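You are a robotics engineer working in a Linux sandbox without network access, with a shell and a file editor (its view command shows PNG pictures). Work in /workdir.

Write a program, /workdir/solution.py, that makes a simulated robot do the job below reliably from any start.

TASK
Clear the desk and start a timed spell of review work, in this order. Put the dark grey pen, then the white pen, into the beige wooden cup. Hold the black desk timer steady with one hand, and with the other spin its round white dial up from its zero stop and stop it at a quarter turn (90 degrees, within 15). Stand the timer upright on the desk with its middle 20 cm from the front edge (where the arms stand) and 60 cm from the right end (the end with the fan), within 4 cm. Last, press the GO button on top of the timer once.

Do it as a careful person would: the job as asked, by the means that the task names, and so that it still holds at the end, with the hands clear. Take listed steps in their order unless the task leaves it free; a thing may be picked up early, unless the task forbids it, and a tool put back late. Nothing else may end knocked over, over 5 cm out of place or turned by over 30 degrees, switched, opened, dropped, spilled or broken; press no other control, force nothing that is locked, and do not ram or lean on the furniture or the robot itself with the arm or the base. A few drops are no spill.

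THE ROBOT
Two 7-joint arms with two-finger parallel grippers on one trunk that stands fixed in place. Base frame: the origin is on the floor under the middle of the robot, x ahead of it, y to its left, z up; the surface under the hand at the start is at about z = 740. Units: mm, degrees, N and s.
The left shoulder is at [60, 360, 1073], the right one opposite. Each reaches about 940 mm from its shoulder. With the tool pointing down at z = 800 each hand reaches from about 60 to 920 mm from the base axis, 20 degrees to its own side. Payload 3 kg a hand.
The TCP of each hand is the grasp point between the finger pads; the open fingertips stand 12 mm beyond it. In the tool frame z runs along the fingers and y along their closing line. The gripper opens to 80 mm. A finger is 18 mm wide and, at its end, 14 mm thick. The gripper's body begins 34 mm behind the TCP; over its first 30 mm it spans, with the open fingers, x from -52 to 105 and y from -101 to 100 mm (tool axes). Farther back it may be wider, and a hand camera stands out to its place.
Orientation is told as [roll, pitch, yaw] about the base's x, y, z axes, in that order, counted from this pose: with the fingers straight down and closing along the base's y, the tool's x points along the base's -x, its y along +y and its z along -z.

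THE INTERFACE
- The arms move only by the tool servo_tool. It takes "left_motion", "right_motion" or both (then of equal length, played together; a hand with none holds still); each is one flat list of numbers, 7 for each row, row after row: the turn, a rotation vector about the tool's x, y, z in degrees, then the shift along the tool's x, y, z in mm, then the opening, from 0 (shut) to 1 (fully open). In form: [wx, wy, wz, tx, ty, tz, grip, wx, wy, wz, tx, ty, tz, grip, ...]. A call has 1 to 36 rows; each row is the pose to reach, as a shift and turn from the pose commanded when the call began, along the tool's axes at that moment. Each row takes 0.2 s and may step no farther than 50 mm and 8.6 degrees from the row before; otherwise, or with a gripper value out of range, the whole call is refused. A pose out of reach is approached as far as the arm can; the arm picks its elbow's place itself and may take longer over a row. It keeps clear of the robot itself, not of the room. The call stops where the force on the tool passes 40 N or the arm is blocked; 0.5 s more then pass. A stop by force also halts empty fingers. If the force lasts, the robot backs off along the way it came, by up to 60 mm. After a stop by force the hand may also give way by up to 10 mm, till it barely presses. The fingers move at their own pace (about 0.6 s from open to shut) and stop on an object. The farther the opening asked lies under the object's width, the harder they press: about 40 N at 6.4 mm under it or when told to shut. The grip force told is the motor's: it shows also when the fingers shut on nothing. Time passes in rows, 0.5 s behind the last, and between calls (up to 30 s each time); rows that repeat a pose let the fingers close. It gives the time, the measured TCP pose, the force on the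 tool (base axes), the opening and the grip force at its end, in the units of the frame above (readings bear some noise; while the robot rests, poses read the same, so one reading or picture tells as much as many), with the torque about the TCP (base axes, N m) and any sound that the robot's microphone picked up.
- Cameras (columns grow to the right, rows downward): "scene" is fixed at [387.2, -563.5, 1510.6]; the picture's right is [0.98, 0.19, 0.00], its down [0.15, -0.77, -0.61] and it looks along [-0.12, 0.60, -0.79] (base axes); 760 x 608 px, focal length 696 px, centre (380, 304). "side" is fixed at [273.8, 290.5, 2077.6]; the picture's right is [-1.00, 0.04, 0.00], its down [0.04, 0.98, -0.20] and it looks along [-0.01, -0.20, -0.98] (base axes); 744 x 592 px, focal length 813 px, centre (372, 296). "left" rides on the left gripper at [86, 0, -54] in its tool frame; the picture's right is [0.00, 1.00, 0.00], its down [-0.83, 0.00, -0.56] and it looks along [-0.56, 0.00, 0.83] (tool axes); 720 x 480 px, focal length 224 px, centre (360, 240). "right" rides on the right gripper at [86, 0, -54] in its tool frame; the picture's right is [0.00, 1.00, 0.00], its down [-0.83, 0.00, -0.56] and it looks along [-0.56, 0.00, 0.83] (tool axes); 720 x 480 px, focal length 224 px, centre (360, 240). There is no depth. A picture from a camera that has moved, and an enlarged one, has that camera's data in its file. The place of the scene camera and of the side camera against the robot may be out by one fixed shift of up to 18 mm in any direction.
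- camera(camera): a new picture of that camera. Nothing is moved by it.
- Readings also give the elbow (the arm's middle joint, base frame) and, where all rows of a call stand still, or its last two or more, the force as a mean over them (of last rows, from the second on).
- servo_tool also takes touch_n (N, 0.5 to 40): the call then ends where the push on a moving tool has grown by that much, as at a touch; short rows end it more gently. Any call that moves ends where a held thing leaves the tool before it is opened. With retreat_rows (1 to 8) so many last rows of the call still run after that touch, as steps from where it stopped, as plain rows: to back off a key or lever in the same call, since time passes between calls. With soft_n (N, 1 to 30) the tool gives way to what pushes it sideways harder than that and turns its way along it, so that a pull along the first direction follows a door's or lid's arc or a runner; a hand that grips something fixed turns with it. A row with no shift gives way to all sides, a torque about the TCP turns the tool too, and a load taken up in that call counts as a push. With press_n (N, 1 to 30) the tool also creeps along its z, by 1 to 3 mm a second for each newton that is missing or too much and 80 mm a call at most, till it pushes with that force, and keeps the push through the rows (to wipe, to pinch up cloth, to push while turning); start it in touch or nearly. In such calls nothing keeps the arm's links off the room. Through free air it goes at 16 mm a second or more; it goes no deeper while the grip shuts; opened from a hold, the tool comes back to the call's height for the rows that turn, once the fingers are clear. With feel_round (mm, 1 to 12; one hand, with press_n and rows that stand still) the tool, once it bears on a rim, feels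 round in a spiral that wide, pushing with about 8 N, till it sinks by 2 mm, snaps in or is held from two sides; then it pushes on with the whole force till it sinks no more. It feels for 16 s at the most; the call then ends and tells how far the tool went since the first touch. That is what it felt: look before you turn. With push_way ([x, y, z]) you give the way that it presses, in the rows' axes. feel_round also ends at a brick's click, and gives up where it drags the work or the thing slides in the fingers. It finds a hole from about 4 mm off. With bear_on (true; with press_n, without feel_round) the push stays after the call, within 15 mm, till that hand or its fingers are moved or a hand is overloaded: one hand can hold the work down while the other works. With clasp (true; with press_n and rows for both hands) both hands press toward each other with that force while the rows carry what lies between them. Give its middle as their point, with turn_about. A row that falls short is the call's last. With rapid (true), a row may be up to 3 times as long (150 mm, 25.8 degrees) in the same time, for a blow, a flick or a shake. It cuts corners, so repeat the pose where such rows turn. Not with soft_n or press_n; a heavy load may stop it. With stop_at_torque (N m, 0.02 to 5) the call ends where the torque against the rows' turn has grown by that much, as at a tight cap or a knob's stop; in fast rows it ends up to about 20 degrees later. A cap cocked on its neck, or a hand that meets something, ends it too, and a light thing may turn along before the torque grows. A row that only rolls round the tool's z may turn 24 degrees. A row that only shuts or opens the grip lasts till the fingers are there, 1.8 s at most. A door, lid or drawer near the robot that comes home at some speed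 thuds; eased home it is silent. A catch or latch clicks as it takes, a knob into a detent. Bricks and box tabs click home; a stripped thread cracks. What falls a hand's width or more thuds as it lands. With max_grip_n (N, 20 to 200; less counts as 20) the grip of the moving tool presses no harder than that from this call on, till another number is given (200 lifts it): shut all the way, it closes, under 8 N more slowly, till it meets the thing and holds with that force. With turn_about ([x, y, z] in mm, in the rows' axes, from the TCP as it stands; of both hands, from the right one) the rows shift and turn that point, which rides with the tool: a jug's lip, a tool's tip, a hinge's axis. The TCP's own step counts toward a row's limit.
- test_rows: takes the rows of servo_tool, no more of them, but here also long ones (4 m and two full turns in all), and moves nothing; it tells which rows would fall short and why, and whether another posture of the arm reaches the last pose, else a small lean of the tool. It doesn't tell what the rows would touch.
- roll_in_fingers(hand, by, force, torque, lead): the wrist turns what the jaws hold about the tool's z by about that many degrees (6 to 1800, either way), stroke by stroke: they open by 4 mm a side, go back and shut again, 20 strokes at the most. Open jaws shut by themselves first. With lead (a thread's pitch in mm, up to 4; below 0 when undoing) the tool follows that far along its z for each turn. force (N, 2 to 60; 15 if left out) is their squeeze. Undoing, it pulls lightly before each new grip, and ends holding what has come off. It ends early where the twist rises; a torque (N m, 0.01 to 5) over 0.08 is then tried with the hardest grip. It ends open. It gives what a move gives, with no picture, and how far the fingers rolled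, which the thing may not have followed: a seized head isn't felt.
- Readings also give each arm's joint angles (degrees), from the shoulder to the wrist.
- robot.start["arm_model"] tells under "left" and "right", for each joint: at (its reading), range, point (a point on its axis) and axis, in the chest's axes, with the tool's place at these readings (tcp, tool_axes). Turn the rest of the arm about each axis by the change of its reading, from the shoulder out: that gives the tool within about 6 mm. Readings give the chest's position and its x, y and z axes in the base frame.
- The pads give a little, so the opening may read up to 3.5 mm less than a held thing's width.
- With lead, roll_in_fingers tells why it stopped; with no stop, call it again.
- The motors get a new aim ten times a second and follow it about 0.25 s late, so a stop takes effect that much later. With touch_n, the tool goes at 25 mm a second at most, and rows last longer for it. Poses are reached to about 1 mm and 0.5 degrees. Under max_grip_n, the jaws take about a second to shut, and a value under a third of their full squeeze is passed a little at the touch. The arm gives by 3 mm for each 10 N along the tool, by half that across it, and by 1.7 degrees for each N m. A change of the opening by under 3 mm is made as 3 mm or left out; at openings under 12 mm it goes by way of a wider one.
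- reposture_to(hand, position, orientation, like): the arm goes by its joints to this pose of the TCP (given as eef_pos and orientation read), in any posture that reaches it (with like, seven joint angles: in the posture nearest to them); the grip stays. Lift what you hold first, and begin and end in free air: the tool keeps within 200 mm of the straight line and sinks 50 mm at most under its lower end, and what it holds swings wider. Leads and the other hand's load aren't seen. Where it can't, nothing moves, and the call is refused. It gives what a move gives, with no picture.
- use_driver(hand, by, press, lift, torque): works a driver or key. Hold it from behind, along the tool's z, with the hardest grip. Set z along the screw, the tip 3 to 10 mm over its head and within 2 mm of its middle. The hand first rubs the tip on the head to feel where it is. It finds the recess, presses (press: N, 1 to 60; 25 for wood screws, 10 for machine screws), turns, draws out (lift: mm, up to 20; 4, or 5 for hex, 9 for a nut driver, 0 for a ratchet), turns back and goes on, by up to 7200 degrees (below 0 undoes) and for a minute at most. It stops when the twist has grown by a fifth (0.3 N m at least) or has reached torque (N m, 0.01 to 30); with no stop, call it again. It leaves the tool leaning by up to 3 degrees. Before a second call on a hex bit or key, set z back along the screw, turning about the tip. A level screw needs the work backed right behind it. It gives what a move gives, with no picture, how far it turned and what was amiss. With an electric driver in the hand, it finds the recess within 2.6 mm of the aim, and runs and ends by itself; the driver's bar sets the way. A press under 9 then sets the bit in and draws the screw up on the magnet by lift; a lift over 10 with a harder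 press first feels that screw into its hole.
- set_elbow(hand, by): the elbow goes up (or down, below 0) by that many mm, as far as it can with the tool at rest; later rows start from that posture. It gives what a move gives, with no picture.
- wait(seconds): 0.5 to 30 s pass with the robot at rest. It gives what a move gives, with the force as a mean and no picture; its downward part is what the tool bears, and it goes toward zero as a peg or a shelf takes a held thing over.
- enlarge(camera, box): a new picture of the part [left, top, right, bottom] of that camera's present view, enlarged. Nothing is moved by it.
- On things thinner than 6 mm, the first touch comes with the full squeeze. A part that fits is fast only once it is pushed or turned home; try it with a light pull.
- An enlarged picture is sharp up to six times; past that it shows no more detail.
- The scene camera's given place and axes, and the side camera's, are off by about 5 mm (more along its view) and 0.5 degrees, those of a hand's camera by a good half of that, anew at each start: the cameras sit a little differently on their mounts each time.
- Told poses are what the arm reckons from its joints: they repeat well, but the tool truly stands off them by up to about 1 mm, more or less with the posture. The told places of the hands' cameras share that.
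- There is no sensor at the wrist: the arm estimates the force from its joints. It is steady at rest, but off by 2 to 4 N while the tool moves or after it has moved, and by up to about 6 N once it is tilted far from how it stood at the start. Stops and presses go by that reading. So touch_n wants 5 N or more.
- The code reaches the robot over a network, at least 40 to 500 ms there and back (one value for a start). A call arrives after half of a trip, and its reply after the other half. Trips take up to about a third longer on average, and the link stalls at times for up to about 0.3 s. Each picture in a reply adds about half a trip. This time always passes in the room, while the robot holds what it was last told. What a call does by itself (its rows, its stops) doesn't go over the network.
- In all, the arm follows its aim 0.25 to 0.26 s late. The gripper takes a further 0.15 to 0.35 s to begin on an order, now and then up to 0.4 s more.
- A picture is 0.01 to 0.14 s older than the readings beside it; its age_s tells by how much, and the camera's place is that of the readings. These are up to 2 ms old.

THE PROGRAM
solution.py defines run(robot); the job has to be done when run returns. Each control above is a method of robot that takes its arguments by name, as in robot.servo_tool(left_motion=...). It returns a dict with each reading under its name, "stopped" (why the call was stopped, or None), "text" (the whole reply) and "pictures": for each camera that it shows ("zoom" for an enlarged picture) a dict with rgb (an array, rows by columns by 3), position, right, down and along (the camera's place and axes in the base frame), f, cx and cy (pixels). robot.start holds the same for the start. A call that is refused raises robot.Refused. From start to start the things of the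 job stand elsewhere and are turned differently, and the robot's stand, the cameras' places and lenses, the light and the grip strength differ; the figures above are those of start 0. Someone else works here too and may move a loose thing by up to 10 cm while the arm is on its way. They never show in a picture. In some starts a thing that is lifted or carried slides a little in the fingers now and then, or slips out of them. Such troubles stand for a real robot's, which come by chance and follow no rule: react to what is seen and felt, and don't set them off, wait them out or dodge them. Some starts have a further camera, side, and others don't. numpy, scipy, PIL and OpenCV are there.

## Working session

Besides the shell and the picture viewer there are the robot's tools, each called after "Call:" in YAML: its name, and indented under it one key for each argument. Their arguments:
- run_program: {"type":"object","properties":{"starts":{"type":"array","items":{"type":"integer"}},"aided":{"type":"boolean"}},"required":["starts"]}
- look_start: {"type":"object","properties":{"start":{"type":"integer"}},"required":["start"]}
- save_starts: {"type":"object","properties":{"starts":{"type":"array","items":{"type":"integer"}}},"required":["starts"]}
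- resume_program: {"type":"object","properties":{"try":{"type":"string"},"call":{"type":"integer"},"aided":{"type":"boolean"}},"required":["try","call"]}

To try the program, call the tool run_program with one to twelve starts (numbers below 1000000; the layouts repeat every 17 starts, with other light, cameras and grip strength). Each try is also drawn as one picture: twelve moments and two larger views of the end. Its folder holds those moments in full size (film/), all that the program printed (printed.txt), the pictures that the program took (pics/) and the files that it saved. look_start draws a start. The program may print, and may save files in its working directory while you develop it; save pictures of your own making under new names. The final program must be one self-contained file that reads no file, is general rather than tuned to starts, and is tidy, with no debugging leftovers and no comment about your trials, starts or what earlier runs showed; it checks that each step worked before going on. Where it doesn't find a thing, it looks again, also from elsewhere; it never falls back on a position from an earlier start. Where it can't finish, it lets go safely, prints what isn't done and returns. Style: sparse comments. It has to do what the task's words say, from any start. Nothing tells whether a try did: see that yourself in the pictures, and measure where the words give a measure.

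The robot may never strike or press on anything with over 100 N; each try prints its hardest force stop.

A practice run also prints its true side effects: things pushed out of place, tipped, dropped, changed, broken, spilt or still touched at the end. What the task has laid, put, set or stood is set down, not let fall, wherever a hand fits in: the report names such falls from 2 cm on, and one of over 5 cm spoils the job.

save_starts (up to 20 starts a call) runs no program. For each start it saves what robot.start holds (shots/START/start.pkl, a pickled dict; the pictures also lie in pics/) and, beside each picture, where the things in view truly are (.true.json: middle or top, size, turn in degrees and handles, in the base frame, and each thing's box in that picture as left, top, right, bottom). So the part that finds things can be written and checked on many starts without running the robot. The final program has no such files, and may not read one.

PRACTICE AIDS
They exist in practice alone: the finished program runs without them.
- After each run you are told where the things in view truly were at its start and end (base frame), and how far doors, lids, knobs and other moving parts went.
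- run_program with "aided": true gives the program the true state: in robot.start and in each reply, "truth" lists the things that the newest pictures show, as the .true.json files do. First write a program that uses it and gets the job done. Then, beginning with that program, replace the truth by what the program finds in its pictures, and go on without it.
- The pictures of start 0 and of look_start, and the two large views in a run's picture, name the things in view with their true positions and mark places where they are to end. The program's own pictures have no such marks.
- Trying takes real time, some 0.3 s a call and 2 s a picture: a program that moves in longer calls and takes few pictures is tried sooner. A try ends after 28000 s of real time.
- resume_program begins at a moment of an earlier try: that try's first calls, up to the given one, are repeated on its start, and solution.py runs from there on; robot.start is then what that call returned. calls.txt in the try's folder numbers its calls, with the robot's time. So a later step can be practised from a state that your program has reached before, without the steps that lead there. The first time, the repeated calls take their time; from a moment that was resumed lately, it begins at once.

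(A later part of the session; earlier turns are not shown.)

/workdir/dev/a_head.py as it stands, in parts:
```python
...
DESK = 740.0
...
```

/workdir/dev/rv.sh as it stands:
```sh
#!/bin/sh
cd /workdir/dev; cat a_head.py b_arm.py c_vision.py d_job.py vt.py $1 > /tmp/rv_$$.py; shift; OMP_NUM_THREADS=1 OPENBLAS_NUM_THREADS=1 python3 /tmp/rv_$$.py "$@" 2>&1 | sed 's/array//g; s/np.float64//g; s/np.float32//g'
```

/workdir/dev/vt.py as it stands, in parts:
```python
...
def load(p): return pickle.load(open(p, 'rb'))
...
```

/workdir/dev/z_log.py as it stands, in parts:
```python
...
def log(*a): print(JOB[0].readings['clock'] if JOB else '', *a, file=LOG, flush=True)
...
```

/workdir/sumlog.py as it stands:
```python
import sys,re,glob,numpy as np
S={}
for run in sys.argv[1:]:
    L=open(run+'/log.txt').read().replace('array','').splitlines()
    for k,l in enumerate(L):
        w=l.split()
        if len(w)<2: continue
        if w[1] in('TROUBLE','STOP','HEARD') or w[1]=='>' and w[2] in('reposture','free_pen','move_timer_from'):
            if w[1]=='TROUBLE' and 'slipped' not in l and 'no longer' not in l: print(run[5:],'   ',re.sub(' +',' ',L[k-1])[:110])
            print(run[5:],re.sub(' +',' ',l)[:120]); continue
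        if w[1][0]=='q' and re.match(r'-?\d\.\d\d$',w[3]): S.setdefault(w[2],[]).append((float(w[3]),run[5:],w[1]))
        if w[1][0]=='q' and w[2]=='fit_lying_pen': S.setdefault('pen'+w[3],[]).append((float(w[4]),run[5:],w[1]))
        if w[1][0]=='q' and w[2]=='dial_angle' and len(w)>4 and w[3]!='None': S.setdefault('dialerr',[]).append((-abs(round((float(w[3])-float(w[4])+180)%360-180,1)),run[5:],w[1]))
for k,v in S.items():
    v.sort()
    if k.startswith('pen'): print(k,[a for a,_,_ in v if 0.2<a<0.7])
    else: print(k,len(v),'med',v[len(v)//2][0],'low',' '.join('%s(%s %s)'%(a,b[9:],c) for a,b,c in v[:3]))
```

Call:
run_program:
  starts: [13,100,101,102,103,104,105,106]
  aided: true

```text
start 13: the program ran to its end; ended at 416 s after 236 calls; force stops 1, the hardest at 49 N; side effects: none; picture: runs/021_start13/film.png
truly, at the start (base frame, mm): pen middle [536.0, 389.0, 744.0], turned -74.0 degrees; wooden pen cup middle [400.0, -156.0, 782.0], turned 7.0 degrees; pen middle [405.0, 27.0, 745.0], turned 22.0 degrees; desk timer middle [576.0, 47.0, 782.0], turned -109.0 degrees; timer dial middle [559.0, 82.0, 784.0], turned to 0.0 degrees (shut 0.0, open 300.0); desk front strip top [470.0, 300.0, 740.0], turned -90.0 degrees; timer start button middle [566.0, 19.0, 823.0], slid to -0.0 (shut 0.0, open 2.0); rubber stamp middle [720.0, -330.0, 779.0], turned -85.0 degrees; ink pad middle [854.0, -330.0, 746.0], turned -90.0 degrees
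truly, at the end (base frame, mm): pen middle [391.0, -159.0, 804.0], turned 180.0 degrees; wooden pen cup middle [400.0, -156.0, 782.0], turned 7.0 degrees; pen middle [386.0, -147.0, 806.0], turned 16.0 degrees; desk timer middle [545.0, -1.0, 782.0], turned 41.0 degrees; timer dial middle [542.0, -41.0, 784.0], turned to 92.5 degrees (shut 0.0, open 300.0); desk front strip top [470.0, 300.0, 740.0], turned -90.0 degrees; timer start button middle [567.0, 18.0, 823.0], slid to -0.0 (shut 0.0, open 2.0)
truly, parts that move: timer dial turns from 0 (shut) to 300 (open) degrees: 0 at the start, 0 to 92.5 on the way, 92.5 at the end; timer start button slides from 0 (shut) to 2 (open) mm: -0 at the start, -0 to 1.3 on the way, -0 at the end; control key slides from 0 (shut) to 1 (open) mm: -0 at the start, -0 to -0 on the way, -0 at the end; left shift key slides from 0 (shut) to 1 (open) mm: -0 at the start, -0 to -0 on the way, -0 at the end; right arrow key slides from 0 (shut) to 1 (open) mm: -0 at the start, -0 to -0 on the way, -0 at the end; letter d key slides from 0 (shut) to 1 (open) mm: -0 at the start, -0 to -0 on the way, -0 at the end; letter s key slides from 0 (shut) to 1 (open) mm: -0 at the start, -0 to -0 on the way, -0 at the end; up arrow key slides from 0 (shut) to 1 (open) mm: -0 at the start, -0 to -0 on the way, -0 at the end
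Setback: it slipped out of the fingers.
Setback: the left arm was stopped: stopped in row 8 (right hand): the force on the tool passed its limit at 49 N (the readings are from after the stop) (hand on the other arm); the commanded pose is now the measured one.
Setback: the left arm did not get through: the arm fell short.
Done.

start 100: the program ran to its end; ended at 245 s after 130 calls; force stops 0; side effects: none; picture: runs/021_start100/film.png
truly, at the start (base frame, mm): pen middle [433.0, 192.0, 744.0], turned 141.0 degrees; wooden pen cup middle [520.0, -307.0, 782.0], turned 102.0 degrees; pen middle [591.0, 23.0, 745.0], turned -75.0 degrees; desk timer middle [497.0, -47.0, 782.0], turned -53.0 degrees; timer dial middle [458.0, -42.0, 784.0], turned to 0.0 degrees (shut 0.0, open 300.0); desk front strip top [470.0, 300.0, 740.0], turned -90.0 degrees; timer start button middle [515.0, -71.0, 823.0], slid to -0.0 (shut 0.0, open 2.0); rubber stamp middle [720.0, -330.0, 779.0], turned -85.0 degrees; index card middle [690.0, -490.0, 740.0], turned -6.0 degrees; ink pad middle [854.0, -330.0, 746.0], turned -90.0 degrees
truly, at the end (base frame, mm): pen middle [514.0, -291.0, 811.0], turned -74.0 degrees; wooden pen cup middle [520.0, -307.0, 782.0], turned 102.0 degrees; pen middle [525.0, -296.0, 804.0], turned -76.0 degrees; desk timer middle [538.0, 2.0, 782.0], turned 39.0 degrees; timer dial middle [534.0, -38.0, 784.0], turned to 91.1 degrees (shut 0.0, open 300.0); desk front strip top [470.0, 300.0, 740.0], turned -90.0 degrees; timer start button middle [561.0, 21.0, 823.0], slid to -0.0 (shut 0.0, open 2.0)
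truly, parts that move: timer dial turns from 0 (shut) to 300 (open) degrees: 0 at the start, 0 to 91.1 on the way, 91.1 at the end; timer start button slides from 0 (shut) to 2 (open) mm: -0 at the start, -0 to 1.3 on the way, -0 at the end; right arrow key slides from 0 (shut) to 1 (open) mm: -0 at the start, -0 to -0 on the way, -0 at the end; right shift key slides from 0 (shut) to 1 (open) mm: -0 at the start, -0 to -0 on the way, -0 at the end; up arrow key slides from 0 (shut) to 1 (open) mm: -0 at the start, -0 to -0 on the way, -0 at the end; enter key slides from 0 (shut) to 1 (open) mm: -0 at the start, -0 to -0 on the way, -0 at the end; quote key slides from 0 (shut) to 1 (open) mm: -0 at the start, -0 to -0 on the way, -0 at the end; left mouse button slides from 0 (shut) to 1 (open) mm: -0 at the start, -0 to -0 on the way, -0 at the end
Done.

start 101: the program ran to its end; ended at 394 s after 175 calls; force stops 0; side effects: none; picture: runs/021_start101/film.png
truly, at the start (base frame, mm): pen middle [388.0, 433.0, 744.0], turned 110.0 degrees; wooden pen cup middle [381.0, -61.0, 782.0], turned -23.0 degrees; pen middle [505.0, -318.0, 745.0], turned -44.0 degrees; desk timer middle [541.0, 1.0, 782.0], turned 56.0 degrees; timer dial middle [548.0, -38.0, 784.0], turned to 0.0 degrees (shut 0.0, open 300.0); desk front strip top [470.0, 250.0, 740.0], turned -90.0 degrees; timer start button middle [558.0, 26.0, 823.0], slid to -0.0 (shut 0.0, open 2.0); right arrow key middle [774.0, 260.0, 746.0], slid to -0.0 (shut 0.0, open 1.0); down arrow key middle [772.0, 281.0, 746.0], slid to -0.0 (shut 0.0, open 1.0); right shift key middle [793.0, 261.0, 747.0], slid to -0.0 (shut 0.0, open 1.0); up arrow key middle [791.0, 283.0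, 747.0], slid to -0.0 (shut 0.0, open 1.0); note sheet middle [752.0, 369.0, 749.0], its own corners [[735.0, 261.0, 743.0], [853.0, 326.0, 752.0], [769.0, 476.0, 752.0], [652.0, 411.0, 741.0]], 100% lying open; enter key middle [812.0, 268.0, 748.0], slid to -0.0 (shut 0.0, open 1.0); quote key middle [809.0, 294.0, 748.0], slid to -0.0 (shut 0.0, open 1.0); booklet middle [743.0, 382.0, 747.0], its own corners [[739.0, 256.0, 743.0], [746.0, 260.0, 745.0], [634.0, 438.0, 740.0], [628.0, 434.0, 740.0]], 52% lying open; hash key middle [831.0, 263.0, 749.0], slid to -0.0 (shut 0.0, open 1.0)
truly, at the end (base frame, mm): pen middle [368.0, -53.0, 808.0], turned -77.0 degrees; wooden pen cup middle [381.0, -61.0, 782.0], turned -23.0 degrees; pen middle [382.0, -51.0, 807.0], turned -178.0 degrees; desk timer middle [534.0, -51.0, 782.0], turned 19.0 degrees; timer dial middle [517.0, -86.0, 784.0], turned to 89.4 degrees (shut 0.0, open 300.0); desk front strip top [470.0, 250.0, 740.0], turned -90.0 degrees; timer start button middle [563.0, -41.0, 823.0], slid to -0.0 (shut 0.0, open 2.0)
truly, parts that move: timer dial turns from 0 (shut) to 300 (open) degrees: 0 at the start, 0 to 89.4 on the way, 89.4 at the end; timer start button slides from 0 (shut) to 2 (open) mm: -0 at the start, -0 to 1.3 on the way, -0 at the end; right arrow key slides from 0 (shut) to 1 (open) mm: -0 at the start, -0 to -0 on the way, -0 at the end; down arrow key slides from 0 (shut) to 1 (open) mm: -0 at the start, -0 to -0 on the way, -0 at the end; right shift key slides from 0 (shut) to 1 (open) mm: -0 at the start, -0 to -0 on the way, -0 at the end; up arrow key slides from 0 (shut) to 1 (open) mm: -0 at the start, -0 to -0 on the way, -0 at the end; enter key slides from 0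 (shut) to 1 (open) mm: -0 at the start, -0 to -0 on the way, -0 at the end; quote key slides from 0 (shut) to 1 (open) mm: -0 at the start, -0 to -0 on the way, -0 at the end
Setback: it slipped out of the fingers.
Setback: it slipped out of the fingers.
Done.

start 102: the program ran to its end; ended at 277 s after 146 calls; force stops 0; side effects: none; picture: runs/021_start102/film.png
truly, at the start (base frame, mm): pen middle [450.0, 327.0, 744.0], turned 147.0 degrees; wooden pen cup middle [432.0, -277.0, 782.0], turned 150.0 degrees; pen middle [446.0, -96.0, 745.0], turned 91.0 degrees; desk timer middle [316.0, 10.0, 782.0], turned 78.0 degrees; timer dial middle [338.0, -23.0, 784.0], turned to 0.0 degrees (shut 0.0, open 300.0); desk front strip top [420.0, 250.0, 740.0], turned -90.0 degrees; timer start button middle [322.0, 39.0, 823.0], slid to -0.0 (shut 0.0, open 2.0); rubber stamp middle [670.0, -380.0, 779.0], turned -85.0 degrees; index card middle [640.0, -540.0, 740.0], turned -6.0 degrees; ink pad middle [804.0, -380.0, 746.0], turned -90.0 degrees; right arrow key middle [724.0, 260.0, 746.0], slid to -0.0 (shut 0.0, open 1.0); right shift key middle [743.0, 262.0, 747.0], slid to -0.0 (shut 0.0, open 1.0); up arrow key middle [741.0, 283.0, 747.0], slid to -0.0 (shut 0.0, open 1.0); note sheet middle [702.0, 369.0, 749.0], its own corners [[685.0, 261.0, 743.0], [802.0, 326.0, 752.0], [719.0, 477.0, 752.0], [602.0, 411.0, 741.0]], 100% lying open
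truly, at the end (base frame, mm): pen middle [421.0, -280.0, 807.0], turned 34.0 degrees; wooden pen cup middle [432.0, -277.0, 782.0], turned 150.0 degrees; pen middle [424.0, -291.0, 805.0], turned 19.0 degrees; desk timer middle [491.0, -47.0, 782.0], turned 40.0 degrees; timer dial middle [488.0, -86.0, 784.0], turned to 92.1 degrees (shut 0.0, open 300.0); desk front strip top [420.0, 250.0, 740.0], turned -90.0 degrees; timer start button middle [514.0, -27.0, 823.0], slid to -0.0 (shut 0.0, open 2.0); rubber stamp middle [670.0, -380.0, 779.0], turned -85.0 degrees
truly, parts that move: timer dial turns from 0 (shut) to 300 (open) degrees: 0 at the start, 0 to 92.1 on the way, 92.1 at the end; timer start button slides from 0 (shut) to 2 (open) mm: -0 at the start, -0 to 1.3 on the way, -0 at the end; right arrow key slides from 0 (shut) to 1 (open) mm: -0 at the start, -0 to -0 on the way, -0 at the end; right shift key slides from 0 (shut) to 1 (open) mm: -0 at the start, -0 to -0 on the way, -0 at the end; up arrow key slides from 0 (shut) to 1 (open) mm: -0 at the start, -0 to -0 on the way, -0 at the end; quote key slides from 0 (shut) to 1 (open) mm: -0 at the start, -0 to -0 on the way, -0 at the end; enter key slides from 0 (shut) to 1 (open) mm: -0 at the start, -0 to -0 on the way, -0 at the end; letter f key slides from 0 (shut) to 1 (open) mm: -0 at the start, -0 to -0 on the way, -0 at the end
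Setback: it slipped out of the fingers.
Done.

start 103: the program ran to its end; ended at 322 s after 174 calls; force stops 0; side effects: none; picture: runs/021_start103/film.png
truly, at the start (base frame, mm): pen middle [472.0, 347.0, 744.0], turned -150.0 degrees; wooden pen cup middle [502.0, -301.0, 782.0], turned 169.0 degrees; pen middle [502.0, -64.0, 745.0], turned 162.0 degrees; desk timer middle [584.0, 52.0, 782.0], turned -64.0 degrees; timer dial middle [547.0, 65.0, 784.0], turned to 0.0 degrees (shut 0.0, open 300.0); desk front strip top [470.0, 300.0, 740.0], turned -90.0 degrees; timer start button middle [597.0, 25.0, 823.0], slid to -0.0 (shut 0.0, open 2.0); right arrow key middle [774.0, 310.0, 746.0], slid to -0.0 (shut 0.0, open 1.0); note sheet middle [752.0, 419.0, 749.0], its own corners [[735.0, 311.0, 743.0], [853.0, 376.0, 752.0], [769.0, 526.0, 752.0], [652.0, 461.0, 741.0]], 100% lying open; booklet middle [743.0, 432.0, 747.0], its own corners [[739.0, 306.0, 743.0], [746.0, 310.0, 745.0], [634.0, 488.0, 740.0], [628.0, 484.0, 740.0]], 52% lying open; right shift key middle [793.0, 311.0, 747.0], slid to -0.0 (shut 0.0, open 1.0); up arrow key middle [791.0, 333.0, 747.0], slid to -0.0 (shut 0.0, open 1.0); enter key middle [812.0, 318.0, 748.0], slid to -0.0 (shut 0.0, open 1.0); quote key middle [809.0, 344.0, 748.0], slid to -0.0 (shut 0.0, open 1.0); rubber stamp middle [720.0, -330.0, 779.0], turned -85.0 degrees; hash key middle [831.0, 313.0, 749.0], slid to -0.0 (shut 0.0, open 1.0)
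truly, at the end (base frame, mm): pen middle [501.0, -312.0, 807.0], turned 75.0 degrees; wooden pen cup middle [502.0, -301.0, 782.0], turned 169.0 degrees; pen middle [494.0, -304.0, 800.0], turned -105.0 degrees; desk timer middle [540.0, 3.0, 782.0], turned 40.0 degrees; timer dial middle [537.0, -36.0, 784.0], turned to 88.8 degrees (shut 0.0, open 300.0); desk front strip top [470.0, 300.0, 740.0], turned -90.0 degrees; timer start button middle [563.0, 23.0, 823.0], slid to -0.0 (shut 0.0, open 2.0)
truly, parts that move: timer dial turns from 0 (shut) to 300 (open) degrees: 0 at the start, 0 to 88.8 on the way, 88.8 at the end; timer start button slides from 0 (shut) to 2 (open) mm: -0 at the start, -0 to 1.3 on the way, -0 at the end; right arrow key slides from 0 (shut) to 1 (open) mm: -0 at the start, -0 to -0 on the way, -0 at the end; right shift key slides from 0 (shut) to 1 (open) mm: -0 at the start, -0 to -0 on the way, -0 at the end; up arrow key slides from 0 (shut) to 1 (open) mm: -0 at the start, -0 to -0 on the way, -0 at the end; enter key slides from 0 (shut) to 1 (open) mm: -0 at the start, -0 to -0 on the way, -0 at the end; quote key slides from 0 (shut) to 1 (open) mm: -0 at the start, -0 to -0 on the way, -0 at the end; hash key slides from 0 (shut) to 1 (open) mm: -0 at the start, -0 to -0 on the way, -0 at the end
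Setback: it slipped out of the fingers.
Done.

start 104: the program ran to its end; ended at 283 s after 133 calls; force stops 0; side effects: none; picture: runs/021_start104/film.png
truly, at the start (base frame, mm): pen middle [417.0, 186.0, 744.0], turned -4.0 degrees; wooden pen cup middle [379.0, -327.0, 782.0], turned 125.0 degrees; pen middle [339.0, -224.0, 745.0], turned 27.0 degrees; desk timer middle [379.0, 95.0, 782.0], turned 104.0 degrees; timer dial middle [413.0, 75.0, 784.0], turned to 0.0 degrees (shut 0.0, open 300.0); desk front strip top [370.0, 250.0, 740.0], turned -90.0 degrees; timer start button middle [372.0, 124.0, 823.0], slid to -0.0 (shut 0.0, open 2.0); rubber stamp middle [620.0, -380.0, 779.0], turned -85.0 degrees; right arrow key middle [674.0, 260.0, 746.0], slid to -0.0 (shut 0.0, open 1.0); right shift key middle [693.0, 261.0, 747.0], slid to -0.0 (shut 0.0, open 1.0); up arrow key middle [691.0, 283.0, 747.0], slid to -0.0 (shut 0.0, open 1.0); enter key middle [712.0, 268.0, 748.0], slid to -0.0 (shut 0.0, open 1.0); note sheet middle [652.0, 369.0, 749.0], its own corners [[635.0, 261.0, 743.0], [753.0, 326.0, 752.0], [669.0, 477.0, 752.0], [552.0, 411.0, 741.0]], 100% lying open; computer mouse middle [725.0, 156.0, 758.0], turned -77.0 degrees; quote key middle [709.0, 294.0, 748.0], slid to -0.0 (shut 0.0, open 1.0); left mouse button middle [755.0, 160.0, 771.0], slid to -0.0 (shut 0.0, open 1.0)
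truly, at the end (base frame, mm): pen middle [371.0, -333.0, 805.0], turned -165.0 degrees; wooden pen cup middle [379.0, -327.0, 782.0], turned 125.0 degrees; pen middle [371.0, -321.0, 800.0], turned -161.0 degrees; desk timer middle [441.0, -50.0, 782.0], turned 40.0 degrees; timer dial middle [437.0, -89.0, 784.0], turned to 91.2 degrees (shut 0.0, open 300.0); desk front strip top [370.0, 250.0, 740.0], turned -90.0 degrees; timer start button middle [464.0, -30.0, 823.0], slid to -0.0 (shut 0.0, open 2.0); rubber stamp middle [620.0, -380.0, 779.0], turned -85.0 degrees
truly, parts that move: timer dial turns from 0 (shut) to 300 (open) degrees: 0 at the start, 0 to 91.3 on the way, 91.2 at the end; timer start button slides from 0 (shut) to 2 (open) mm: -0 at the start, -0 to 1.4 on the way, -0 at the end; right arrow key slides from 0 (shut) to 1 (open) mm: -0 at the start, -0 to -0 on the way, -0 at the end; right shift key slides from 0 (shut) to 1 (open) mm: -0 at the start, -0 to -0 on the way, -0 at the end; up arrow key slides from 0 (shut) to 1 (open) mm: -0 at the start, -0 to -0 on the way, -0 at the end; enter key slides from 0 (shut) to 1 (open) mm: -0 at the start, -0 to -0 on the way, -0 at the end; quote key slides from 0 (shut) to 1 (open) mm: -0 at the start, -0 to -0 on the way, -0 at the end; left mouse button slides from 0 (shut) to 1 (open) mm: -0 at the start, -0 to -0 on the way, -0 at the end
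Done.

start 105: the program ran to its end; ended at 325 s after 183 calls; force stops 0; side effects: none; picture: runs/021_start105/film.png
truly, at the start (base frame, mm): pen middle [364.0, 432.0, 744.0], turned 96.0 degrees; wooden pen cup middle [517.0, -235.0, 782.0], turned -148.0 degrees; pen middle [333.0, -154.0, 745.0], turned -123.0 degrees; desk timer middle [476.0, 54.0, 782.0], turned 67.0 degrees; timer dial middle [491.0, 17.0, 784.0], turned to 0.0 degrees (shut 0.0, open 300.0); timer start button middle [488.0, 82.0, 823.0], slid to -0.0 (shut 0.0, open 2.0); rubber stamp middle [670.0, -380.0, 779.0], turned -85.0 degrees; note sheet middle [702.0, 369.0, 749.0], its own corners [[685.0, 261.0, 743.0], [803.0, 326.0, 752.0], [719.0, 477.0, 752.0], [602.0, 411.0, 741.0]], 100% lying open; down arrow key middle [722.0, 281.0, 746.0], slid to -0.0 (shut 0.0, open 1.0); right arrow key middle [724.0, 260.0, 746.0], slid to -0.0 (shut 0.0, open 1.0); booklet middle [693.0, 382.0, 747.0], its own corners [[689.0, 256.0, 743.0], [696.0, 260.0, 745.0], [584.0, 438.0, 740.0], [578.0, 434.0, 740.0]], 52% lying open; up arrow key middle [741.0, 283.0, 747.0], slid to -0.0 (shut 0.0, open 1.0); right shift key middle [743.0, 261.0, 747.0], slid to -0.0 (shut 0.0, open 1.0); quote key middle [759.0, 294.0, 748.0], slid to -0.0 (shut 0.0, open 1.0); enter key middle [762.0, 268.0, 748.0], slid to -0.0 (shut 0.0, open 1.0); left bracket key middle [778.0, 300.0, 749.0], slid to -0.0 (shut 0.0, open 1.0)
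truly, at the end (base frame, mm): pen middle [514.0, -243.0, 804.0], turned -117.0 degrees; wooden pen cup middle [517.0, -235.0, 782.0], turned -148.0 degrees; pen middle [503.0, -242.0, 805.0], turned 71.0 degrees; desk timer middle [490.0, -48.0, 782.0], turned 40.0 degrees; timer dial middle [487.0, -88.0, 784.0], turned to 88.3 degrees (shut 0.0, open 300.0); desk front strip top [420.0, 250.0, 740.0], turned -90.0 degrees; timer start button middle [513.0, -29.0, 823.0], slid to -0.0 (shut 0.0, open 2.0)
truly, parts that move: timer dial turns from 0 (shut) to 300 (open) degrees: 0 at the start, 0 to 88.3 on the way, 88.3 at the end; timer start button slides from 0 (shut) to 2 (open) mm: -0 at the start, -0 to 1.4 on the way, -0 at the end; down arrow key slides from 0 (shut) to 1 (open) mm: -0 at the start, -0 to -0 on the way, -0 at the end; right arrow key slides from 0 (shut) to 1 (open) mm: -0 at the start, -0 to -0 on the way, -0 at the end; up arrow key slides from 0 (shut) to 1 (open) mm: -0 at the start, -0 to -0 on the way, -0 at the end; right shift key slides from 0 (shut) to 1 (open) mm: -0 at the start, -0 to -0 on the way, -0 at the end; quote key slides from 0 (shut) to 1 (open) mm: -0 at the start, -0 to -0 on the way, -0 at the end; enter key slides from 0 (shut) to 1 (open) mm: -0 at the start, -0 to -0 on the way, -0 at the end
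Setback: the dark grey pen is not where it was.
Setback: it slipped out of the fingers.
Setback: the hand met something above the pen.
Done.

start 106: the program ran to its end; ended at 325 s after 175 calls; force stops 0; side effects: none; picture: runs/021_start106/film.png
truly, at the start (base frame, mm): pen middle [401.0, 390.0, 744.0], turned 96.0 degrees; wooden pen cup middle [468.0, -346.0, 782.0], turned -132.0 degrees; pen middle [384.0, -97.0, 745.0], turned 148.0 degrees; desk timer middle [540.0, -24.0, 782.0], turned -107.0 degrees; timer dial middle [522.0, 11.0, 784.0], turned to 0.0 degrees (shut 0.0, open 300.0); desk front strip top [420.0, 200.0, 740.0], turned -90.0 degrees; timer start button middle [531.0, -53.0, 823.0], slid to -0.0 (shut 0.0, open 2.0); note sheet middle [702.0, 319.0, 749.0], its own corners [[685.0, 211.0, 743.0], [803.0, 276.0, 752.0], [719.0, 427.0, 752.0], [602.0, 361.0, 741.0]], 100% lying open; booklet middle [693.0, 332.0, 747.0], its own corners [[689.0, 206.0, 743.0], [696.0, 210.0, 745.0], [584.0, 388.0, 740.0], [578.0, 384.0, 740.0]], 52% lying open; right arrow key middle [724.0, 210.0, 746.0], slid to -0.0 (shut 0.0, open 1.0); up arrow key middle [741.0, 233.0, 747.0], slid to -0.0 (shut 0.0, open 1.0); right shift key middle [743.0, 211.0, 747.0], slid to -0.0 (shut 0.0, open 1.0); quote key middle [759.0, 244.0, 748.0], slid to -0.0 (shut 0.0, open 1.0); enter key middle [762.0, 218.0, 748.0], slid to -0.0 (shut 0.0, open 1.0); left bracket key middle [778.0, 250.0, 749.0], slid to -0.0 (shut 0.0, open 1.0); mouse back button middle [766.0, 129.0, 767.0], slid to -0.0 (shut 0.0, open 1.0)
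truly, at the end (base frame, mm): pen middle [456.0, -352.0, 805.0], turned -105.0 degrees; wooden pen cup middle [468.0, -346.0, 782.0], turned -132.0 degrees; pen middle [466.0, -356.0, 807.0], turned 179.0 degrees; desk timer middle [490.0, -97.0, 782.0], turned 40.0 degrees; timer dial middle [487.0, -136.0, 784.0], turned to 89.7 degrees (shut 0.0, open 300.0); desk front strip top [420.0, 200.0, 740.0], turned -90.0 degrees; timer start button middle [513.0, -77.0, 823.0], slid to -0.0 (shut 0.0, open 2.0)
truly, parts that move: timer dial turns from 0 (shut) to 300 (open) degrees: 0 at the start, 0 to 89.7 on the way, 89.7 at the end; timer start button slides from 0 (shut) to 2 (open) mm: -0 at the start, -0 to 1.3 on the way, -0 at the end; right arrow key slides from 0 (shut) to 1 (open) mm: -0 at the start, -0 to -0 on the way, -0 at the end; up arrow key slides from 0 (shut) to 1 (open) mm: -0 at the start, -0 to -0 on the way, -0 at the end; right shift key slides from 0 (shut) to 1 (open) mm: -0 at the start, -0 to -0 on the way, -0 at the end; quote key slides from 0 (shut) to 1 (open) mm: -0 at the start, -0 to -0 on the way, -0 at the end; enter key slides from 0 (shut) to 1 (open) mm: -0 at the start, -0 to -0 on the way, -0 at the end; left bracket key slides from 0 (shut) to 1 (open) mm: -0 at the start, -0 to -0 on the way, -0 at the end
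Setback: it slipped out of the fingers.
Setback: it slipped out of the fingers.
Done.
```

```bash
cd /workdir; python3 sumlog.py runs/021_* | grep -v "HEARD click\|lay_pen_down" | cut -c1-200; grep -B12 -A8 "other arm" runs/021_start13/log.txt | cut -c1-420
```

```text
021_start100 135.4 > reposture right 
021_start101 36.2 STOP servo_tool stopped in row 5 (left hand): the held thing left the tool; the comman None [([437.9, 338.1, 879.5]
021_start101 39.3 TROUBLE insert_pen it slipped out of the fingers [([437.9, 338.1, 879.5]), ([ 339.7, -720. , 1141.2])] [0.0, 80.0] 
021_start101 134.2 > reposture right 
021_start101 165.5 STOP servo_tool stopped in row 5 (right hand): the held thing left the tool; the comma None [([ 530.8, -343.3, 817
021_start101 168.2 TROUBLE take_pen it slipped out of the fingers [([ 337.8, 719.8, 1139.4]), ([ 530.8, -343.3, 817.9])] [80.0, 0.0] 
021_start102 23.8 STOP servo_tool stopped in row 7 (left hand): the held thing left the tool; the comman None [([485.7, 304.8, 856. ]
021_start102 26.1 TROUBLE take_pen it slipped out of the fingers [([485.7, 304.8, 856. ]), ([ 339.9, -719.9, 1141. ])] [0.0, 79.9] [(
021_start103 87.2 STOP servo_tool stopped in row 5 (right hand): the held thing left the tool; the comma None [([470.5, -50. , 822.9]
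021_start103 88.9 TROUBLE take_pen it slipped out of the fingers [([ 339.4, 719.8, 1140.4]), ([470.5, -50. , 822.9])] [80.1, 0.0] [([
021_start103 163.5 > reposture left 
021_start104 254.8 > reposture left 
021_start105     17.9 q7 fit_lying_pen 135.0 0.00 [359.5 430.2] -79 
021_start105 17.9 TROUBLE take_pen the dark grey pen is not where it was [([359.2, 474.9, 780.2]), ([ 339.4, -720.4, 1139.5])] [28.1,
021_start105 117.3 STOP servo_tool stopped in row 6 (left hand): the held thing left the tool; the comman None [([ 351.7, -123.3, 844
021_start105 119.2 TROUBLE take_pen it slipped out of the fingers [([ 351.7, -123.3, 844.3]), ([ 338.4, -719.7, 1142.6])] [0.0, 80.0]
021_start105     142.6 q36 fit_lying_pen 122.0 0.77 [ 338.4 -146.7] -120 [1.3 1.3 0. 0.6]
021_start105 144.6 TROUBLE take_pen the hand met something above the pen [([ 339.8, 720.3, 1139.6]), ([ 352.8, -121.8, 768.3])] [79.5
021_start106 25.8 STOP servo_tool stopped in row 5 (left hand): the held thing left the tool; the comman None [([405.8, 349.9, 822.8]
021_start106 27.6 TROUBLE take_pen it slipped out of the fingers [([405.8, 349.9, 822.8]), ([ 339.6, -720.8, 1140.1])] [0.0, 80.0] [(
021_start106 60.7 STOP servo_tool stopped in row 7 (left hand): the held thing left the tool; the comman None [([397.6, 430. , 849.3]
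021_start106 62.8 TROUBLE take_pen it slipped out of the fingers [([397.6, 430. , 849.3]), ([ 339.9, -720.2, 1140.7])] [0.0, 80.0] [(
021_start13 26.6 STOP servo_tool stopped in row 8 (left hand): the held thing left the tool; the comman None [([576. , 302.6, 883.2]
021_start13 26.6 HEARD thud None
021_start13 29.4 TROUBLE insert_pen it slipped out of the fingers [([576. , 302.6, 883.2]), ([ 339.3, -720.1, 1140.2])] [0.0, 80.0] 
021_start13 100.8 STOP servo_tool stopped in row 8 (right hand): the force on the tool passed its limit None [([ 425.2, -117.2, 1036
021_start13     100.8 STOP servo_tool stopped in row 8 (right hand): the force on the tool passed its limit None [([ 425.2, -1
021_start13 105.2 TROUBLE insert_pen the left arm was stopped: stopped in row 8 (right hand): the force on the tool passed its limit
021_start13 134.4 > reposture left 
021_start13     289.0 q62 fit_held_timer 0.69 [17.6 1.1] [-0.7 -0.2 -0.1 -0.6 -0.5 -0.1]
021_start13 291.8 TROUBLE carry the left arm did not get through: the arm fell short [([537.1, 155. , 817.4]), ([ 339.3, -719.8, 113
find_timer 54 med 0.67 low 0.53(13 q44) 0.54(13 q24) 0.54(13 q28)
find_cup 54 med 0.53 low 0.4(100 q50) 0.41(100 q29) 0.41(100 q44)
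pen135.0 [0.28, 0.28, 0.39, 0.47, 0.47, 0.53, 0.54, 0.55, 0.56, 0.58, 0.58, 0.59, 0.6, 0.61, 0.61, 0.61, 0.62, 0.62, 0.66, 0.68, 0.69]
pen122.0 [0.23, 0.23, 0.24, 0.25, 0.26, 0.27, 0.27, 0.28, 0.28, 0.28, 0.29, 0.35, 0.35, 0.35, 0.35, 0.36, 0.37, 0.37, 0.39, 0.39, 0.39, 0.39, 0.39, 0.39, 0.4, 0.41, 0.41, 0.42, 0.43, 0.47, 0.52, 0.53,
fit_held_pen 77 med 0.54 low 0.29(103 q27) 0.35(103 q28) 0.38(103 q26)
fit_cup 66 med 0.45 low 0.26(13 q41) 0.27(106 q42) 0.28(101 q40)
fit_pen_in_cup 17 med 0.39 low 0.13(101 q42) 0.21(101 q43) 0.29(105 q51)
fit_timer 54 med 0.73 low 0.5(105 q72) 0.53(102 q37) 0.55(102 q53)
fit_held_timer 60 med 0.76 low 0.61(102 q38) 0.61(13 q80) 0.62(103 q39)
fit_dial 24 med 0.72 low 0.52(103 q62) 0.57(13 q75) 0.58(102 q42)
dialerr 24 med -2.0 low -8.0(13 q75) -5.5(102 q42) -3.2(105 q64)
62.9 > insert_pen left
62.9 q18 fit_held_pen 0.48 [ 1.9  0.7 -3.4] [ 0.6  0.9 -1.3]
71.7 q19 fit_held_pen 0.55 [-10.4   3.1  16.1] [ 0.6  2.4 -0.3]
71.7 > insert_pen left
71.7 q20 fit_held_pen 0.53 [ 0.  -0.2  0. ] [ 0.6  2.2 -0.3]
74.8 q21 fit_held_pen 0.41 [-0.   0.3 -0. ] [ 1.1  2.7 -0.3]
78.8 q22 fit_cup 0.49 [-6.   1.9] [-4.  -1.1]
93.5 q24 find_timer 0.54 [576.7  46.5 740. ] -110 up 1.0 [ 0.   0.  -0.6  0.3  0.8 -0.3]
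93.5 q24 find_cup 0.49 [ 401.5 -157.4] [ 1.5 -1.4]
93.5 > insert_pen left
93.5 q25 fit_held_pen 0.56 [-6.3 -2.5  7.4] [ 0.7 -0.1 -1.3]
100.8 STOP servo_tool stopped in row 8 (right hand): the force on the tool passed its limit  None [array([ 425.2, -117.2, 1036.8])]
105.2 TROUBLE insert_pen the left arm was stopped: stopped in row 8 (right hand): the force on the tool passed its limit at 49 N (the readings are from after the stop) (hand on the other arm); the commanded pose is now the measured one [array([ 425.2, -117.2, 1036.8]), array([ 410.5, -271.3, 1114.3])] [7.1, 79.8] [array([   6.,   91.,  112.,   68.,  -61.,  129., -106.]), array([  8., -34.,   6., 144.,   2.,  72.,  10
105.2 > let_go
107.2 > lay_pen_down left
107.2 q26 fit_held_pen 0.47 [0.  2.4 0. ] [ 0.6  3.  -1.1]
131.6 > put_in_cup dark grey pen
134.4 > reposture left  
143.3 q28 find_timer 0.54 [576.8  47.4 740. ] -109 up 1.0 [ 0.   0.  -0.3 -0.6  0.6 -0.3]
143.3 q28 find_cup 0.53 [ 401.8 -157.7] [ 1.8 -1.7]
143.3 q29 fit_lying_pen 135.0 0.72 [493.1 293.2] -179 [-2.1 -0.1  0.  -0.2]
```

```bash
cd /workdir/dev; cat > v24.py <<'E'
import re
rows=[]
for run in sorted(glob.glob('/workdir/runs/01[4-8]*')+glob.glob('/workdir/runs/021*')):
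    L=open(run+'/log.txt').read().splitlines()
    for i,l in enumerate(L):
        if '> take_pen' in l:
            j=next((k for k in range(i+1,len(L)) if '> take_pen' in L[k] or 'look_into_cup' in L[k] or '> put_in_cup' in L[k]),len(L))
            seg=L[i:j]; h=[x for x in seg if 'fit_held_pen' in x]
            if not h: continue
            n=int(re.search(r' q(\d+) ',h[0]).group(1)); d=load(glob.glob(f'{run}/q{n:03d}_*')[0]); T=d['tool']
            lean=np.degrees(np.arccos(-T[2,2])); tip=T[2,3]-12*np.cos(np.radians(lean))-9*np.sin(np.radians(lean))-DESK
            slip=any('left the tool' in x for x in seg)
            turned=max([max(abs(float(v)) for v in re.search(r'\[(.*?)\]',x).group(1).split()) for x in h[1:]]+[0])
            rows.append((run.split('/')[-1],'grey' if 'grey' in l else 'white',d['side'][0],round(lean),round(tip,1),round(d['gap'],1),'SLIP' if slip else '',round(turned)))
import itertools
for k,g in itertools.groupby(rows,key=lambda r:r[0]): print(k,' | '.join(' '.join(map(str,r[1:])) for r in g))
E
sh rv.sh v24.py
```

```text
014_start0 grey l 30 1.0 6.9  10 | white r 18 1.5 8.4  6 | white l 30 1.4 8.6 SLIP 0 | white r 30 1.0 9.0  9 | white l 30 1.5 8.6 SLIP 2 | white r 30 1.4 8.6  0
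015_start1 grey l 30 1.3 7.0  3 | white l 30 0.8 8.5  0
015_start2 grey r 30 0.6 7.3  8 | white r 30 0.7 8.6  0
015_start3 grey l 30 1.6 7.0  5 | white r 30 0.9 8.4  1
015_start4 grey l 30 1.0 7.0  1 | white r 30 1.4 8.6  8
015_start5 grey l 30 1.2 7.0  4 | white r 18 1.4 8.7  0
015_start6 grey l 30 1.9 7.0 SLIP 0 | grey r 30 1.2 7.0  2 | white r 30 1.2 8.5  16
016_start10 grey l 30 1.1 7.3  4 | white r 30 0.8 8.2  1
016_start11 grey l 30 1.4 7.1  2 | white r 30 0.9 8.7 SLIP 0 | white r 30 0.9 8.9  1
016_start25 grey l 30 1.0 7.0  3 | white r 30 1.1 8.5  1
016_start7 grey l 30 0.5 7.2  1 | white r 30 0.3 8.8  1
016_start8 grey l 30 0.7 7.0  5 | white r 30 1.7 8.2  24
016_start9 grey r 30 1.7 7.1 SLIP 0 | grey l 30 1.0 7.1  6 | white r 18 1.7 8.5  1
017_start12 grey l 20 1.2 6.8  1 | grey l 30 0.8 7.0  3 | white l 30 1.6 8.6  1
017_start4 grey l 35 1.6 6.9  0 | grey l 30 1.3 7.0  2 | white r 30 0.7 8.6  9
018_start13 grey l 30 1.8 6.9  4 | white l 30 0.1 8.4  6
018_start14 grey l 30 1.5 7.3 SLIP 0 | grey l 30 0.7 7.3  1 | white r 30 0.6 8.6  6
018_start15 grey r 30 0.0 6.8  1 | white r 30 1.0 8.3  1
018_start16 grey l 30 1.3 7.0 SLIP 0 | grey l 30 0.7 7.3 SLIP 0 | grey l 30 1.1 7.3 SLIP 7 | grey r 30 0.4 7.3  40 | white r 30 0.3 8.8  1
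018_start4 grey l 30 1.4 7.0  0 | white r 30 1.0 8.6  6
021_start100 grey r 30 0.1 7.3  2 | white r 30 0.4 8.6  1
021_start101 grey l 30 1.0 7.0 SLIP 38 | grey r 30 0.2 7.0  3 | white r 30 0.3 8.6 SLIP 0 | white r 30 1.2 8.6  7
021_start102 grey l 30 0.5 7.2 SLIP 0 | grey l 30 1.0 7.2  3 | white r 30 0.8 8.9  2
021_start103 grey l 30 0.1 7.3  2 | white r 30 1.4 8.8 SLIP 0 | white l 18 1.3 9.1  1
021_start104 grey r 30 0.6 7.5  7 | white r 30 1.3 8.8  0
021_start105 grey l 30 0.8 7.2  3 | white l 30 2.2 8.4 SLIP 0 | white l 30 1.8 8.4  4
021_start106 grey l 30 0.8 7.2 SLIP 0 | grey l 30 1.2 7.2 SLIP 0 | grey l 30 0.7 7.4  7 | white r 30 1.2 8.8  7
021_start13 grey l 30 1.4 6.9 SLIP 1 | grey l 30 0.9 7.1  16 | grey r 30 0.4 7.3  5 | white l 30 1.3 8.4  3
```

```bash
cd /workdir; sed -n '12,22p' runs/021_start106/calls.txt | tr '\n' ';'; cat > solution.py <<'E'
import numpy as np
from scipy.spatial.transform import Rotation as Rot
def run(robot):
    r = robot.start
    R = Rot.from_euler('xyz', r['left_orientation'], degrees=True).as_matrix() @ np.diag([-1., 1, -1])
    for k in range(12):
        up = R.T @ [0, 0, 10]
        r = robot.servo_tool(left_motion=[0, 0, 0, *up, 0])
        t = [t for t in robot.camera(camera='left')['truth'] if t['name'] == 'pen' and t['size'][0] > 130][0]
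        print(round(r['clock'], 1), round(r['left_eef_pos'][2]), r['left_finger_gap'], ((np.array(t['centre']) - r['left_eef_pos']) @ R).round(1), t['foot_top_z'], (r['stopped'] or '')[:60])
E
```

```text
12 17.7 s camera;13 20.0 s servo_tool;14 23.7 s servo_tool;15 24.6 s servo_tool;16 25.8 s servo_tool;17 25.9 s camera;18 27.6 s servo_tool;19 28.4 s servo_tool;20 29.2 s servo_tool;21 30.5 s servo_tool;22 32.3 s servo_tool;
```

Call:
resume_program:
  try: "021_start106"
  call: 17
  aided: true

```text
start 106: the program ran to its end; ended at 38 s after 24 calls; force stops 0; side effects: none; picture: runs/022_start106/film.png
truly, at the start (base frame, mm): pen middle [401.0, 390.0, 744.0], turned 96.0 degrees; wooden pen cup middle [468.0, -346.0, 782.0], turned -132.0 degrees; pen middle [384.0, -97.0, 745.0], turned 148.0 degrees; desk timer middle [540.0, -24.0, 782.0], turned -107.0 degrees; timer dial middle [522.0, 11.0, 784.0], turned to 0.0 degrees (shut 0.0, open 300.0); desk front strip top [420.0, 200.0, 740.0], turned -90.0 degrees; timer start button middle [531.0, -53.0, 823.0], slid to -0.0 (shut 0.0, open 2.0); note sheet middle [702.0, 319.0, 749.0], its own corners [[685.0, 211.0, 743.0], [803.0, 276.0, 752.0], [719.0, 427.0, 752.0], [602.0, 361.0, 741.0]], 100% lying open; booklet middle [693.0, 332.0, 747.0], its own corners [[689.0, 206.0, 743.0], [696.0, 210.0, 745.0], [584.0, 388.0, 740.0], [578.0, 384.0, 740.0]], 52% lying open; right arrow key middle [724.0, 210.0, 746.0], slid to -0.0 (shut 0.0, open 1.0); up arrow key middle [741.0, 233.0, 747.0], slid to -0.0 (shut 0.0, open 1.0); right shift key middle [743.0, 211.0, 747.0], slid to -0.0 (shut 0.0, open 1.0); quote key middle [759.0, 244.0, 748.0], slid to -0.0 (shut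 0.0, open 1.0); enter key middle [762.0, 218.0, 748.0], slid to -0.0 (shut 0.0, open 1.0); left bracket key middle [778.0, 250.0, 749.0], slid to -0.0 (shut 0.0, open 1.0); mouse back button middle [766.0, 129.0, 767.0], slid to -0.0 (shut 0.0, open 1.0)
truly, at the end (base frame, mm): pen middle [403.0, 389.0, 744.0], turned 96.0 degrees; wooden pen cup middle [468.0, -346.0, 782.0], turned -132.0 degrees; pen middle [384.0, -97.0, 745.0], turned 148.0 degrees; desk timer middle [540.0, -24.0, 782.0], turned -107.0 degrees; timer dial middle [522.0, 11.0, 784.0], turned to 0.0 degrees (shut 0.0, open 300.0); desk front strip top [420.0, 200.0, 740.0], turned -90.0 degrees; timer start button middle [531.0, -53.0, 823.0], slid to -0.0 (shut 0.0, open 2.0); booklet middle [693.0, 332.0, 747.0], its own corners [[689.0, 206.0, 743.0], [696.0, 210.0, 745.0], [584.0, 388.0, 740.0], [578.0, 384.0, 740.0]], 52% lying open; note sheet middle [702.0, 319.0, 749.0], its own corners [[685.0, 211.0, 743.0], [803.0, 276.0, 752.0], [719.0, 427.0, 752.0], [602.0, 361.0, 741.0]], 100% lying open; control key middle [702.0, 460.0, 746.0], slid to -0.0 (shut 0.0, open 1.0); letter z key middle [724.0, 422.0, 747.0], slid to -0.0 (shut 0.0, open 1.0); left shift key middle [721.0, 453.0, 747.0], slid to -0.0 (shut 0.0, open 1.0); letter f key middle [747.0, 376.0, 748.0], slid to -0.0 (shut 0.0, open 1.0); letter d key middle [746.0, 395.0, 748.0], slid to -0.0 (shut 0.0, open 1.0); letter s key middle [744.0, 414.0, 748.0], slid to -0.0 (shut 0.0, open 1.0); letter a key middle [742.0, 433.0, 748.0], slid to -0.0 (shut 0.0, open 1.0)
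truly, parts that move: timer dial turns from 0 (shut) to 300 (open) degrees: 0 at the start, 0 to 0 on the way, 0 at the end; timer start button slides from 0 (shut) to 2 (open) mm: -0 at the start, -0 to -0 on the way, -0 at the end; right arrow key slides from 0 (shut) to 1 (open) mm: -0 at the start, -0 to -0 on the way, -0 at the end; up arrow key slides from 0 (shut) to 1 (open) mm: -0 at the start, -0 to -0 on the way, -0 at the end; right shift key slides from 0 (shut) to 1 (open) mm: -0 at the start, -0 to -0 on the way, -0 at the end; quote key slides from 0 (shut) to 1 (open) mm: -0 at the start, -0 to -0 on the way, -0 at the end; enter key slides from 0 (shut) to 1 (open) mm: -0 at the start, -0 to -0 on the way, -0 at the end; left bracket key slides from 0 (shut) to 1 (open) mm: -0 at the start, -0 to -0 on the way, -0 at the end
26.9 765 7.2 [29.2 -0.1 29.9] [750.0, 758.0] 
27.9 776 0.3 [18.   0.7 46.9] [740.0, 749.0] 
28.6 777 0.0 [17.8  0.8 48. ] [740.0, 749.0] stopped in row 1 (left hand): the held thing left the tool; 
29.7 786 0.0 [12.9  0.1 56.2] [740.0, 749.0] 
30.7 796 0.0 [ 7.8  0.8 65.1] [740.0, 749.0] 
31.8 806 0.0 [ 2.8  0.4 73.4] [740.0, 749.0] 
32.8 816 0.0 [-2.3  0.8 82.4] [740.0, 749.0] 
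33.8 826 0.0 [-7.2  0.6 90.9] [740.0, 749.0] 
34.9 837 0.0 [-12.8   0.8  99.8] [740.0, 749.0] 
35.9 847 0.0 [-16.7   0.3 109.2] [740.0, 749.0] 
37.0 857 0.0 [-22.1   0.4 117.5] [740.0, 749.0] 
38.0 867 0.0 [-27.2  -0.  126.1] [740.0, 749.0]
```

```bash
cd /workdir; cat > solution.py <<'E'
import numpy as np
from scipy.spatial.transform import Rotation as Rot
def axes(r): return Rot.from_euler('xyz', r['left_orientation'], degrees=True).as_matrix() @ np.diag([-1., 1, -1])
def run(robot):
    r = robot.start
    R = axes(r); up = R.T @ [0, 0, 1]; along = np.cross([0, 1, 0], up); along *= np.sign(along[0])
    s = -np.sign(up[0])
    r = robot.servo_tool(left_motion=np.ravel([[0, s * 6 * k, 0, *(up * 2 * k + along * 8 * k), .35] for k in range(1, 6)]).tolist())
    print(r['left_orientation'], r['left_eef_pos'])
    r = robot.servo_tool(left_motion=np.ravel([[0, 0, 0, 0, 0, 0.6 * k, .35] for k in range(1, 30)]).tolist(), touch_n=5)
    r = robot.servo_tool(left_motion=[0, 0, 0, 0, 0, -0.7, .35])
    r = robot.servo_tool(left_motion=[0, 0, 0, 0, 0, 0, 0])
    R = axes(r)
    for k in range(6):
        up = R.T @ [0, 0, 10]
        r = robot.servo_tool(left_motion=[0, 0, 0, *up, 0])
        t = [t for t in robot.camera(camera='left')['truth'] if t['name'] == 'pen' and t['size'][0] > 130][0]
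        print(round(r['clock'], 1), round(r['left_eef_pos'][2]), r['left_finger_gap'], ((np.array(t['centre']) - r['left_eef_pos']) @ R).round(1), t['foot_top_z'], (r['stopped'] or '')[:60])
E
```

```text
(no output)
```

Call:
resume_program:
  try: "021_start106"
  call: 15
  aided: true

```text
start 106: the program ran to its end; ended at 41 s after 16 calls; force stops 0; side effects: pen grey is still touched; picture: runs/023_start106/film.png
truly, at the start (base frame, mm): pen middle [401.0, 390.0, 744.0], turned 96.0 degrees; wooden pen cup middle [468.0, -346.0, 782.0], turned -132.0 degrees; pen middle [384.0, -97.0, 745.0], turned 148.0 degrees; desk timer middle [540.0, -24.0, 782.0], turned -107.0 degrees; timer dial middle [522.0, 11.0, 784.0], turned to 0.0 degrees (shut 0.0, open 300.0); desk front strip top [420.0, 200.0, 740.0], turned -90.0 degrees; timer start button middle [531.0, -53.0, 823.0], slid to -0.0 (shut 0.0, open 2.0); note sheet middle [702.0, 319.0, 749.0], its own corners [[685.0, 211.0, 743.0], [803.0, 276.0, 752.0], [719.0, 427.0, 752.0], [602.0, 361.0, 741.0]], 100% lying open; booklet middle [693.0, 332.0, 747.0], its own corners [[689.0, 206.0, 743.0], [696.0, 210.0, 745.0], [584.0, 388.0, 740.0], [578.0, 384.0, 740.0]], 52% lying open; right arrow key middle [724.0, 210.0, 746.0], slid to -0.0 (shut 0.0, open 1.0); up arrow key middle [741.0, 233.0, 747.0], slid to -0.0 (shut 0.0, open 1.0); right shift key middle [743.0, 211.0, 747.0], slid to -0.0 (shut 0.0, open 1.0); quote key middle [759.0, 244.0, 748.0], slid to -0.0 (shut 0.0, open 1.0); enter key middle [762.0, 218.0, 748.0], slid to -0.0 (shut 0.0, open 1.0); left bracket key middle [778.0, 250.0, 749.0], slid to -0.0 (shut 0.0, open 1.0); mouse back button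 middle [766.0, 129.0, 767.0], slid to -0.0 (shut 0.0, open 1.0)
truly, at the end (base frame, mm): pen middle [403.0, 390.0, 804.0], turned 96.0 degrees; wooden pen cup middle [468.0, -346.0, 782.0], turned -132.0 degrees; pen middle [384.0, -97.0, 745.0], turned 148.0 degrees; desk timer middle [540.0, -24.0, 782.0], turned -107.0 degrees; timer dial middle [522.0, 11.0, 784.0], turned to 0.0 degrees (shut 0.0, open 300.0); desk front strip top [420.0, 200.0, 740.0], turned -90.0 degrees; timer start button middle [531.0, -53.0, 823.0], slid to -0.0 (shut 0.0, open 2.0); booklet middle [693.0, 332.0, 747.0], its own corners [[689.0, 206.0, 743.0], [696.0, 210.0, 745.0], [584.0, 388.0, 740.0], [578.0, 384.0, 740.0]], 52% lying open; control key middle [702.0, 460.0, 746.0], slid to -0.0 (shut 0.0, open 1.0); note sheet middle [702.0, 319.0, 749.0], its own corners [[685.0, 211.0, 743.0], [803.0, 276.0, 752.0], [719.0, 427.0, 752.0], [602.0, 361.0, 741.0]], 100% lying open; letter z key middle [724.0, 422.0, 747.0], slid to -0.0 (shut 0.0, open 1.0); left shift key middle [721.0, 453.0, 747.0], slid to -0.0 (shut 0.0, open 1.0); letter s key middle [744.0, 414.0, 748.0], slid to -0.0 (shut 0.0, open 1.0); letter a key middle [742.0, 433.0, 748.0], slid to -0.0 (shut 0.0, open 1.0); letter d key middle [746.0, 395.0, 748.0], slid to -0.0 (shut 0.0, open 1.0); caps lock key middle [740.0, 459.0, 748.0], slid to -0.0 (shut 0.0, open 1.0)
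truly, parts that move: timer dial turns from 0 (shut) to 300 (open) degrees: 0 at the start, 0 to 0 on the way, 0 at the end; timer start button slides from 0 (shut) to 2 (open) mm: -0 at the start, -0 to -0 on the way, -0 at the end; right arrow key slides from 0 (shut) to 1 (open) mm: -0 at the start, -0 to -0 on the way, -0 at the end; up arrow key slides from 0 (shut) to 1 (open) mm: -0 at the start, -0 to -0 on the way, -0 at the end; right shift key slides from 0 (shut) to 1 (open) mm: -0 at the start, -0 to -0 on the way, -0 at the end; quote key slides from 0 (shut) to 1 (open) mm: -0 at the start, -0 to -0 on the way, -0 at the end; enter key slides from 0 (shut) to 1 (open) mm: -0 at the start, -0 to -0 on the way, -0 at the end; left bracket key slides from 0 (shut) to 1 (open) mm: -0 at the start, -0 to -0 on the way, -0 at the end
[0.3, -0.2, -84.0] [402.5, 389.5, 765.4]
35.1 763 7.2 [ 0.5 -0.2  8.7] [750.0, 759.0] 
36.1 773 7.8 [ 0.2 -0.5  8.2] [760.0, 769.0] 
37.2 783 7.2 [ 0.4 -0.3  8.7] [770.0, 779.0] 
38.2 792 7.2 [0.4 0.6 8.5] [780.0, 788.0] 
39.3 803 7.2 [ 0.2 -0.1  8.3] [790.0, 799.0] 
40.4 813 7.2 [-0.2  0.   9.2] [800.0, 809.0]
```

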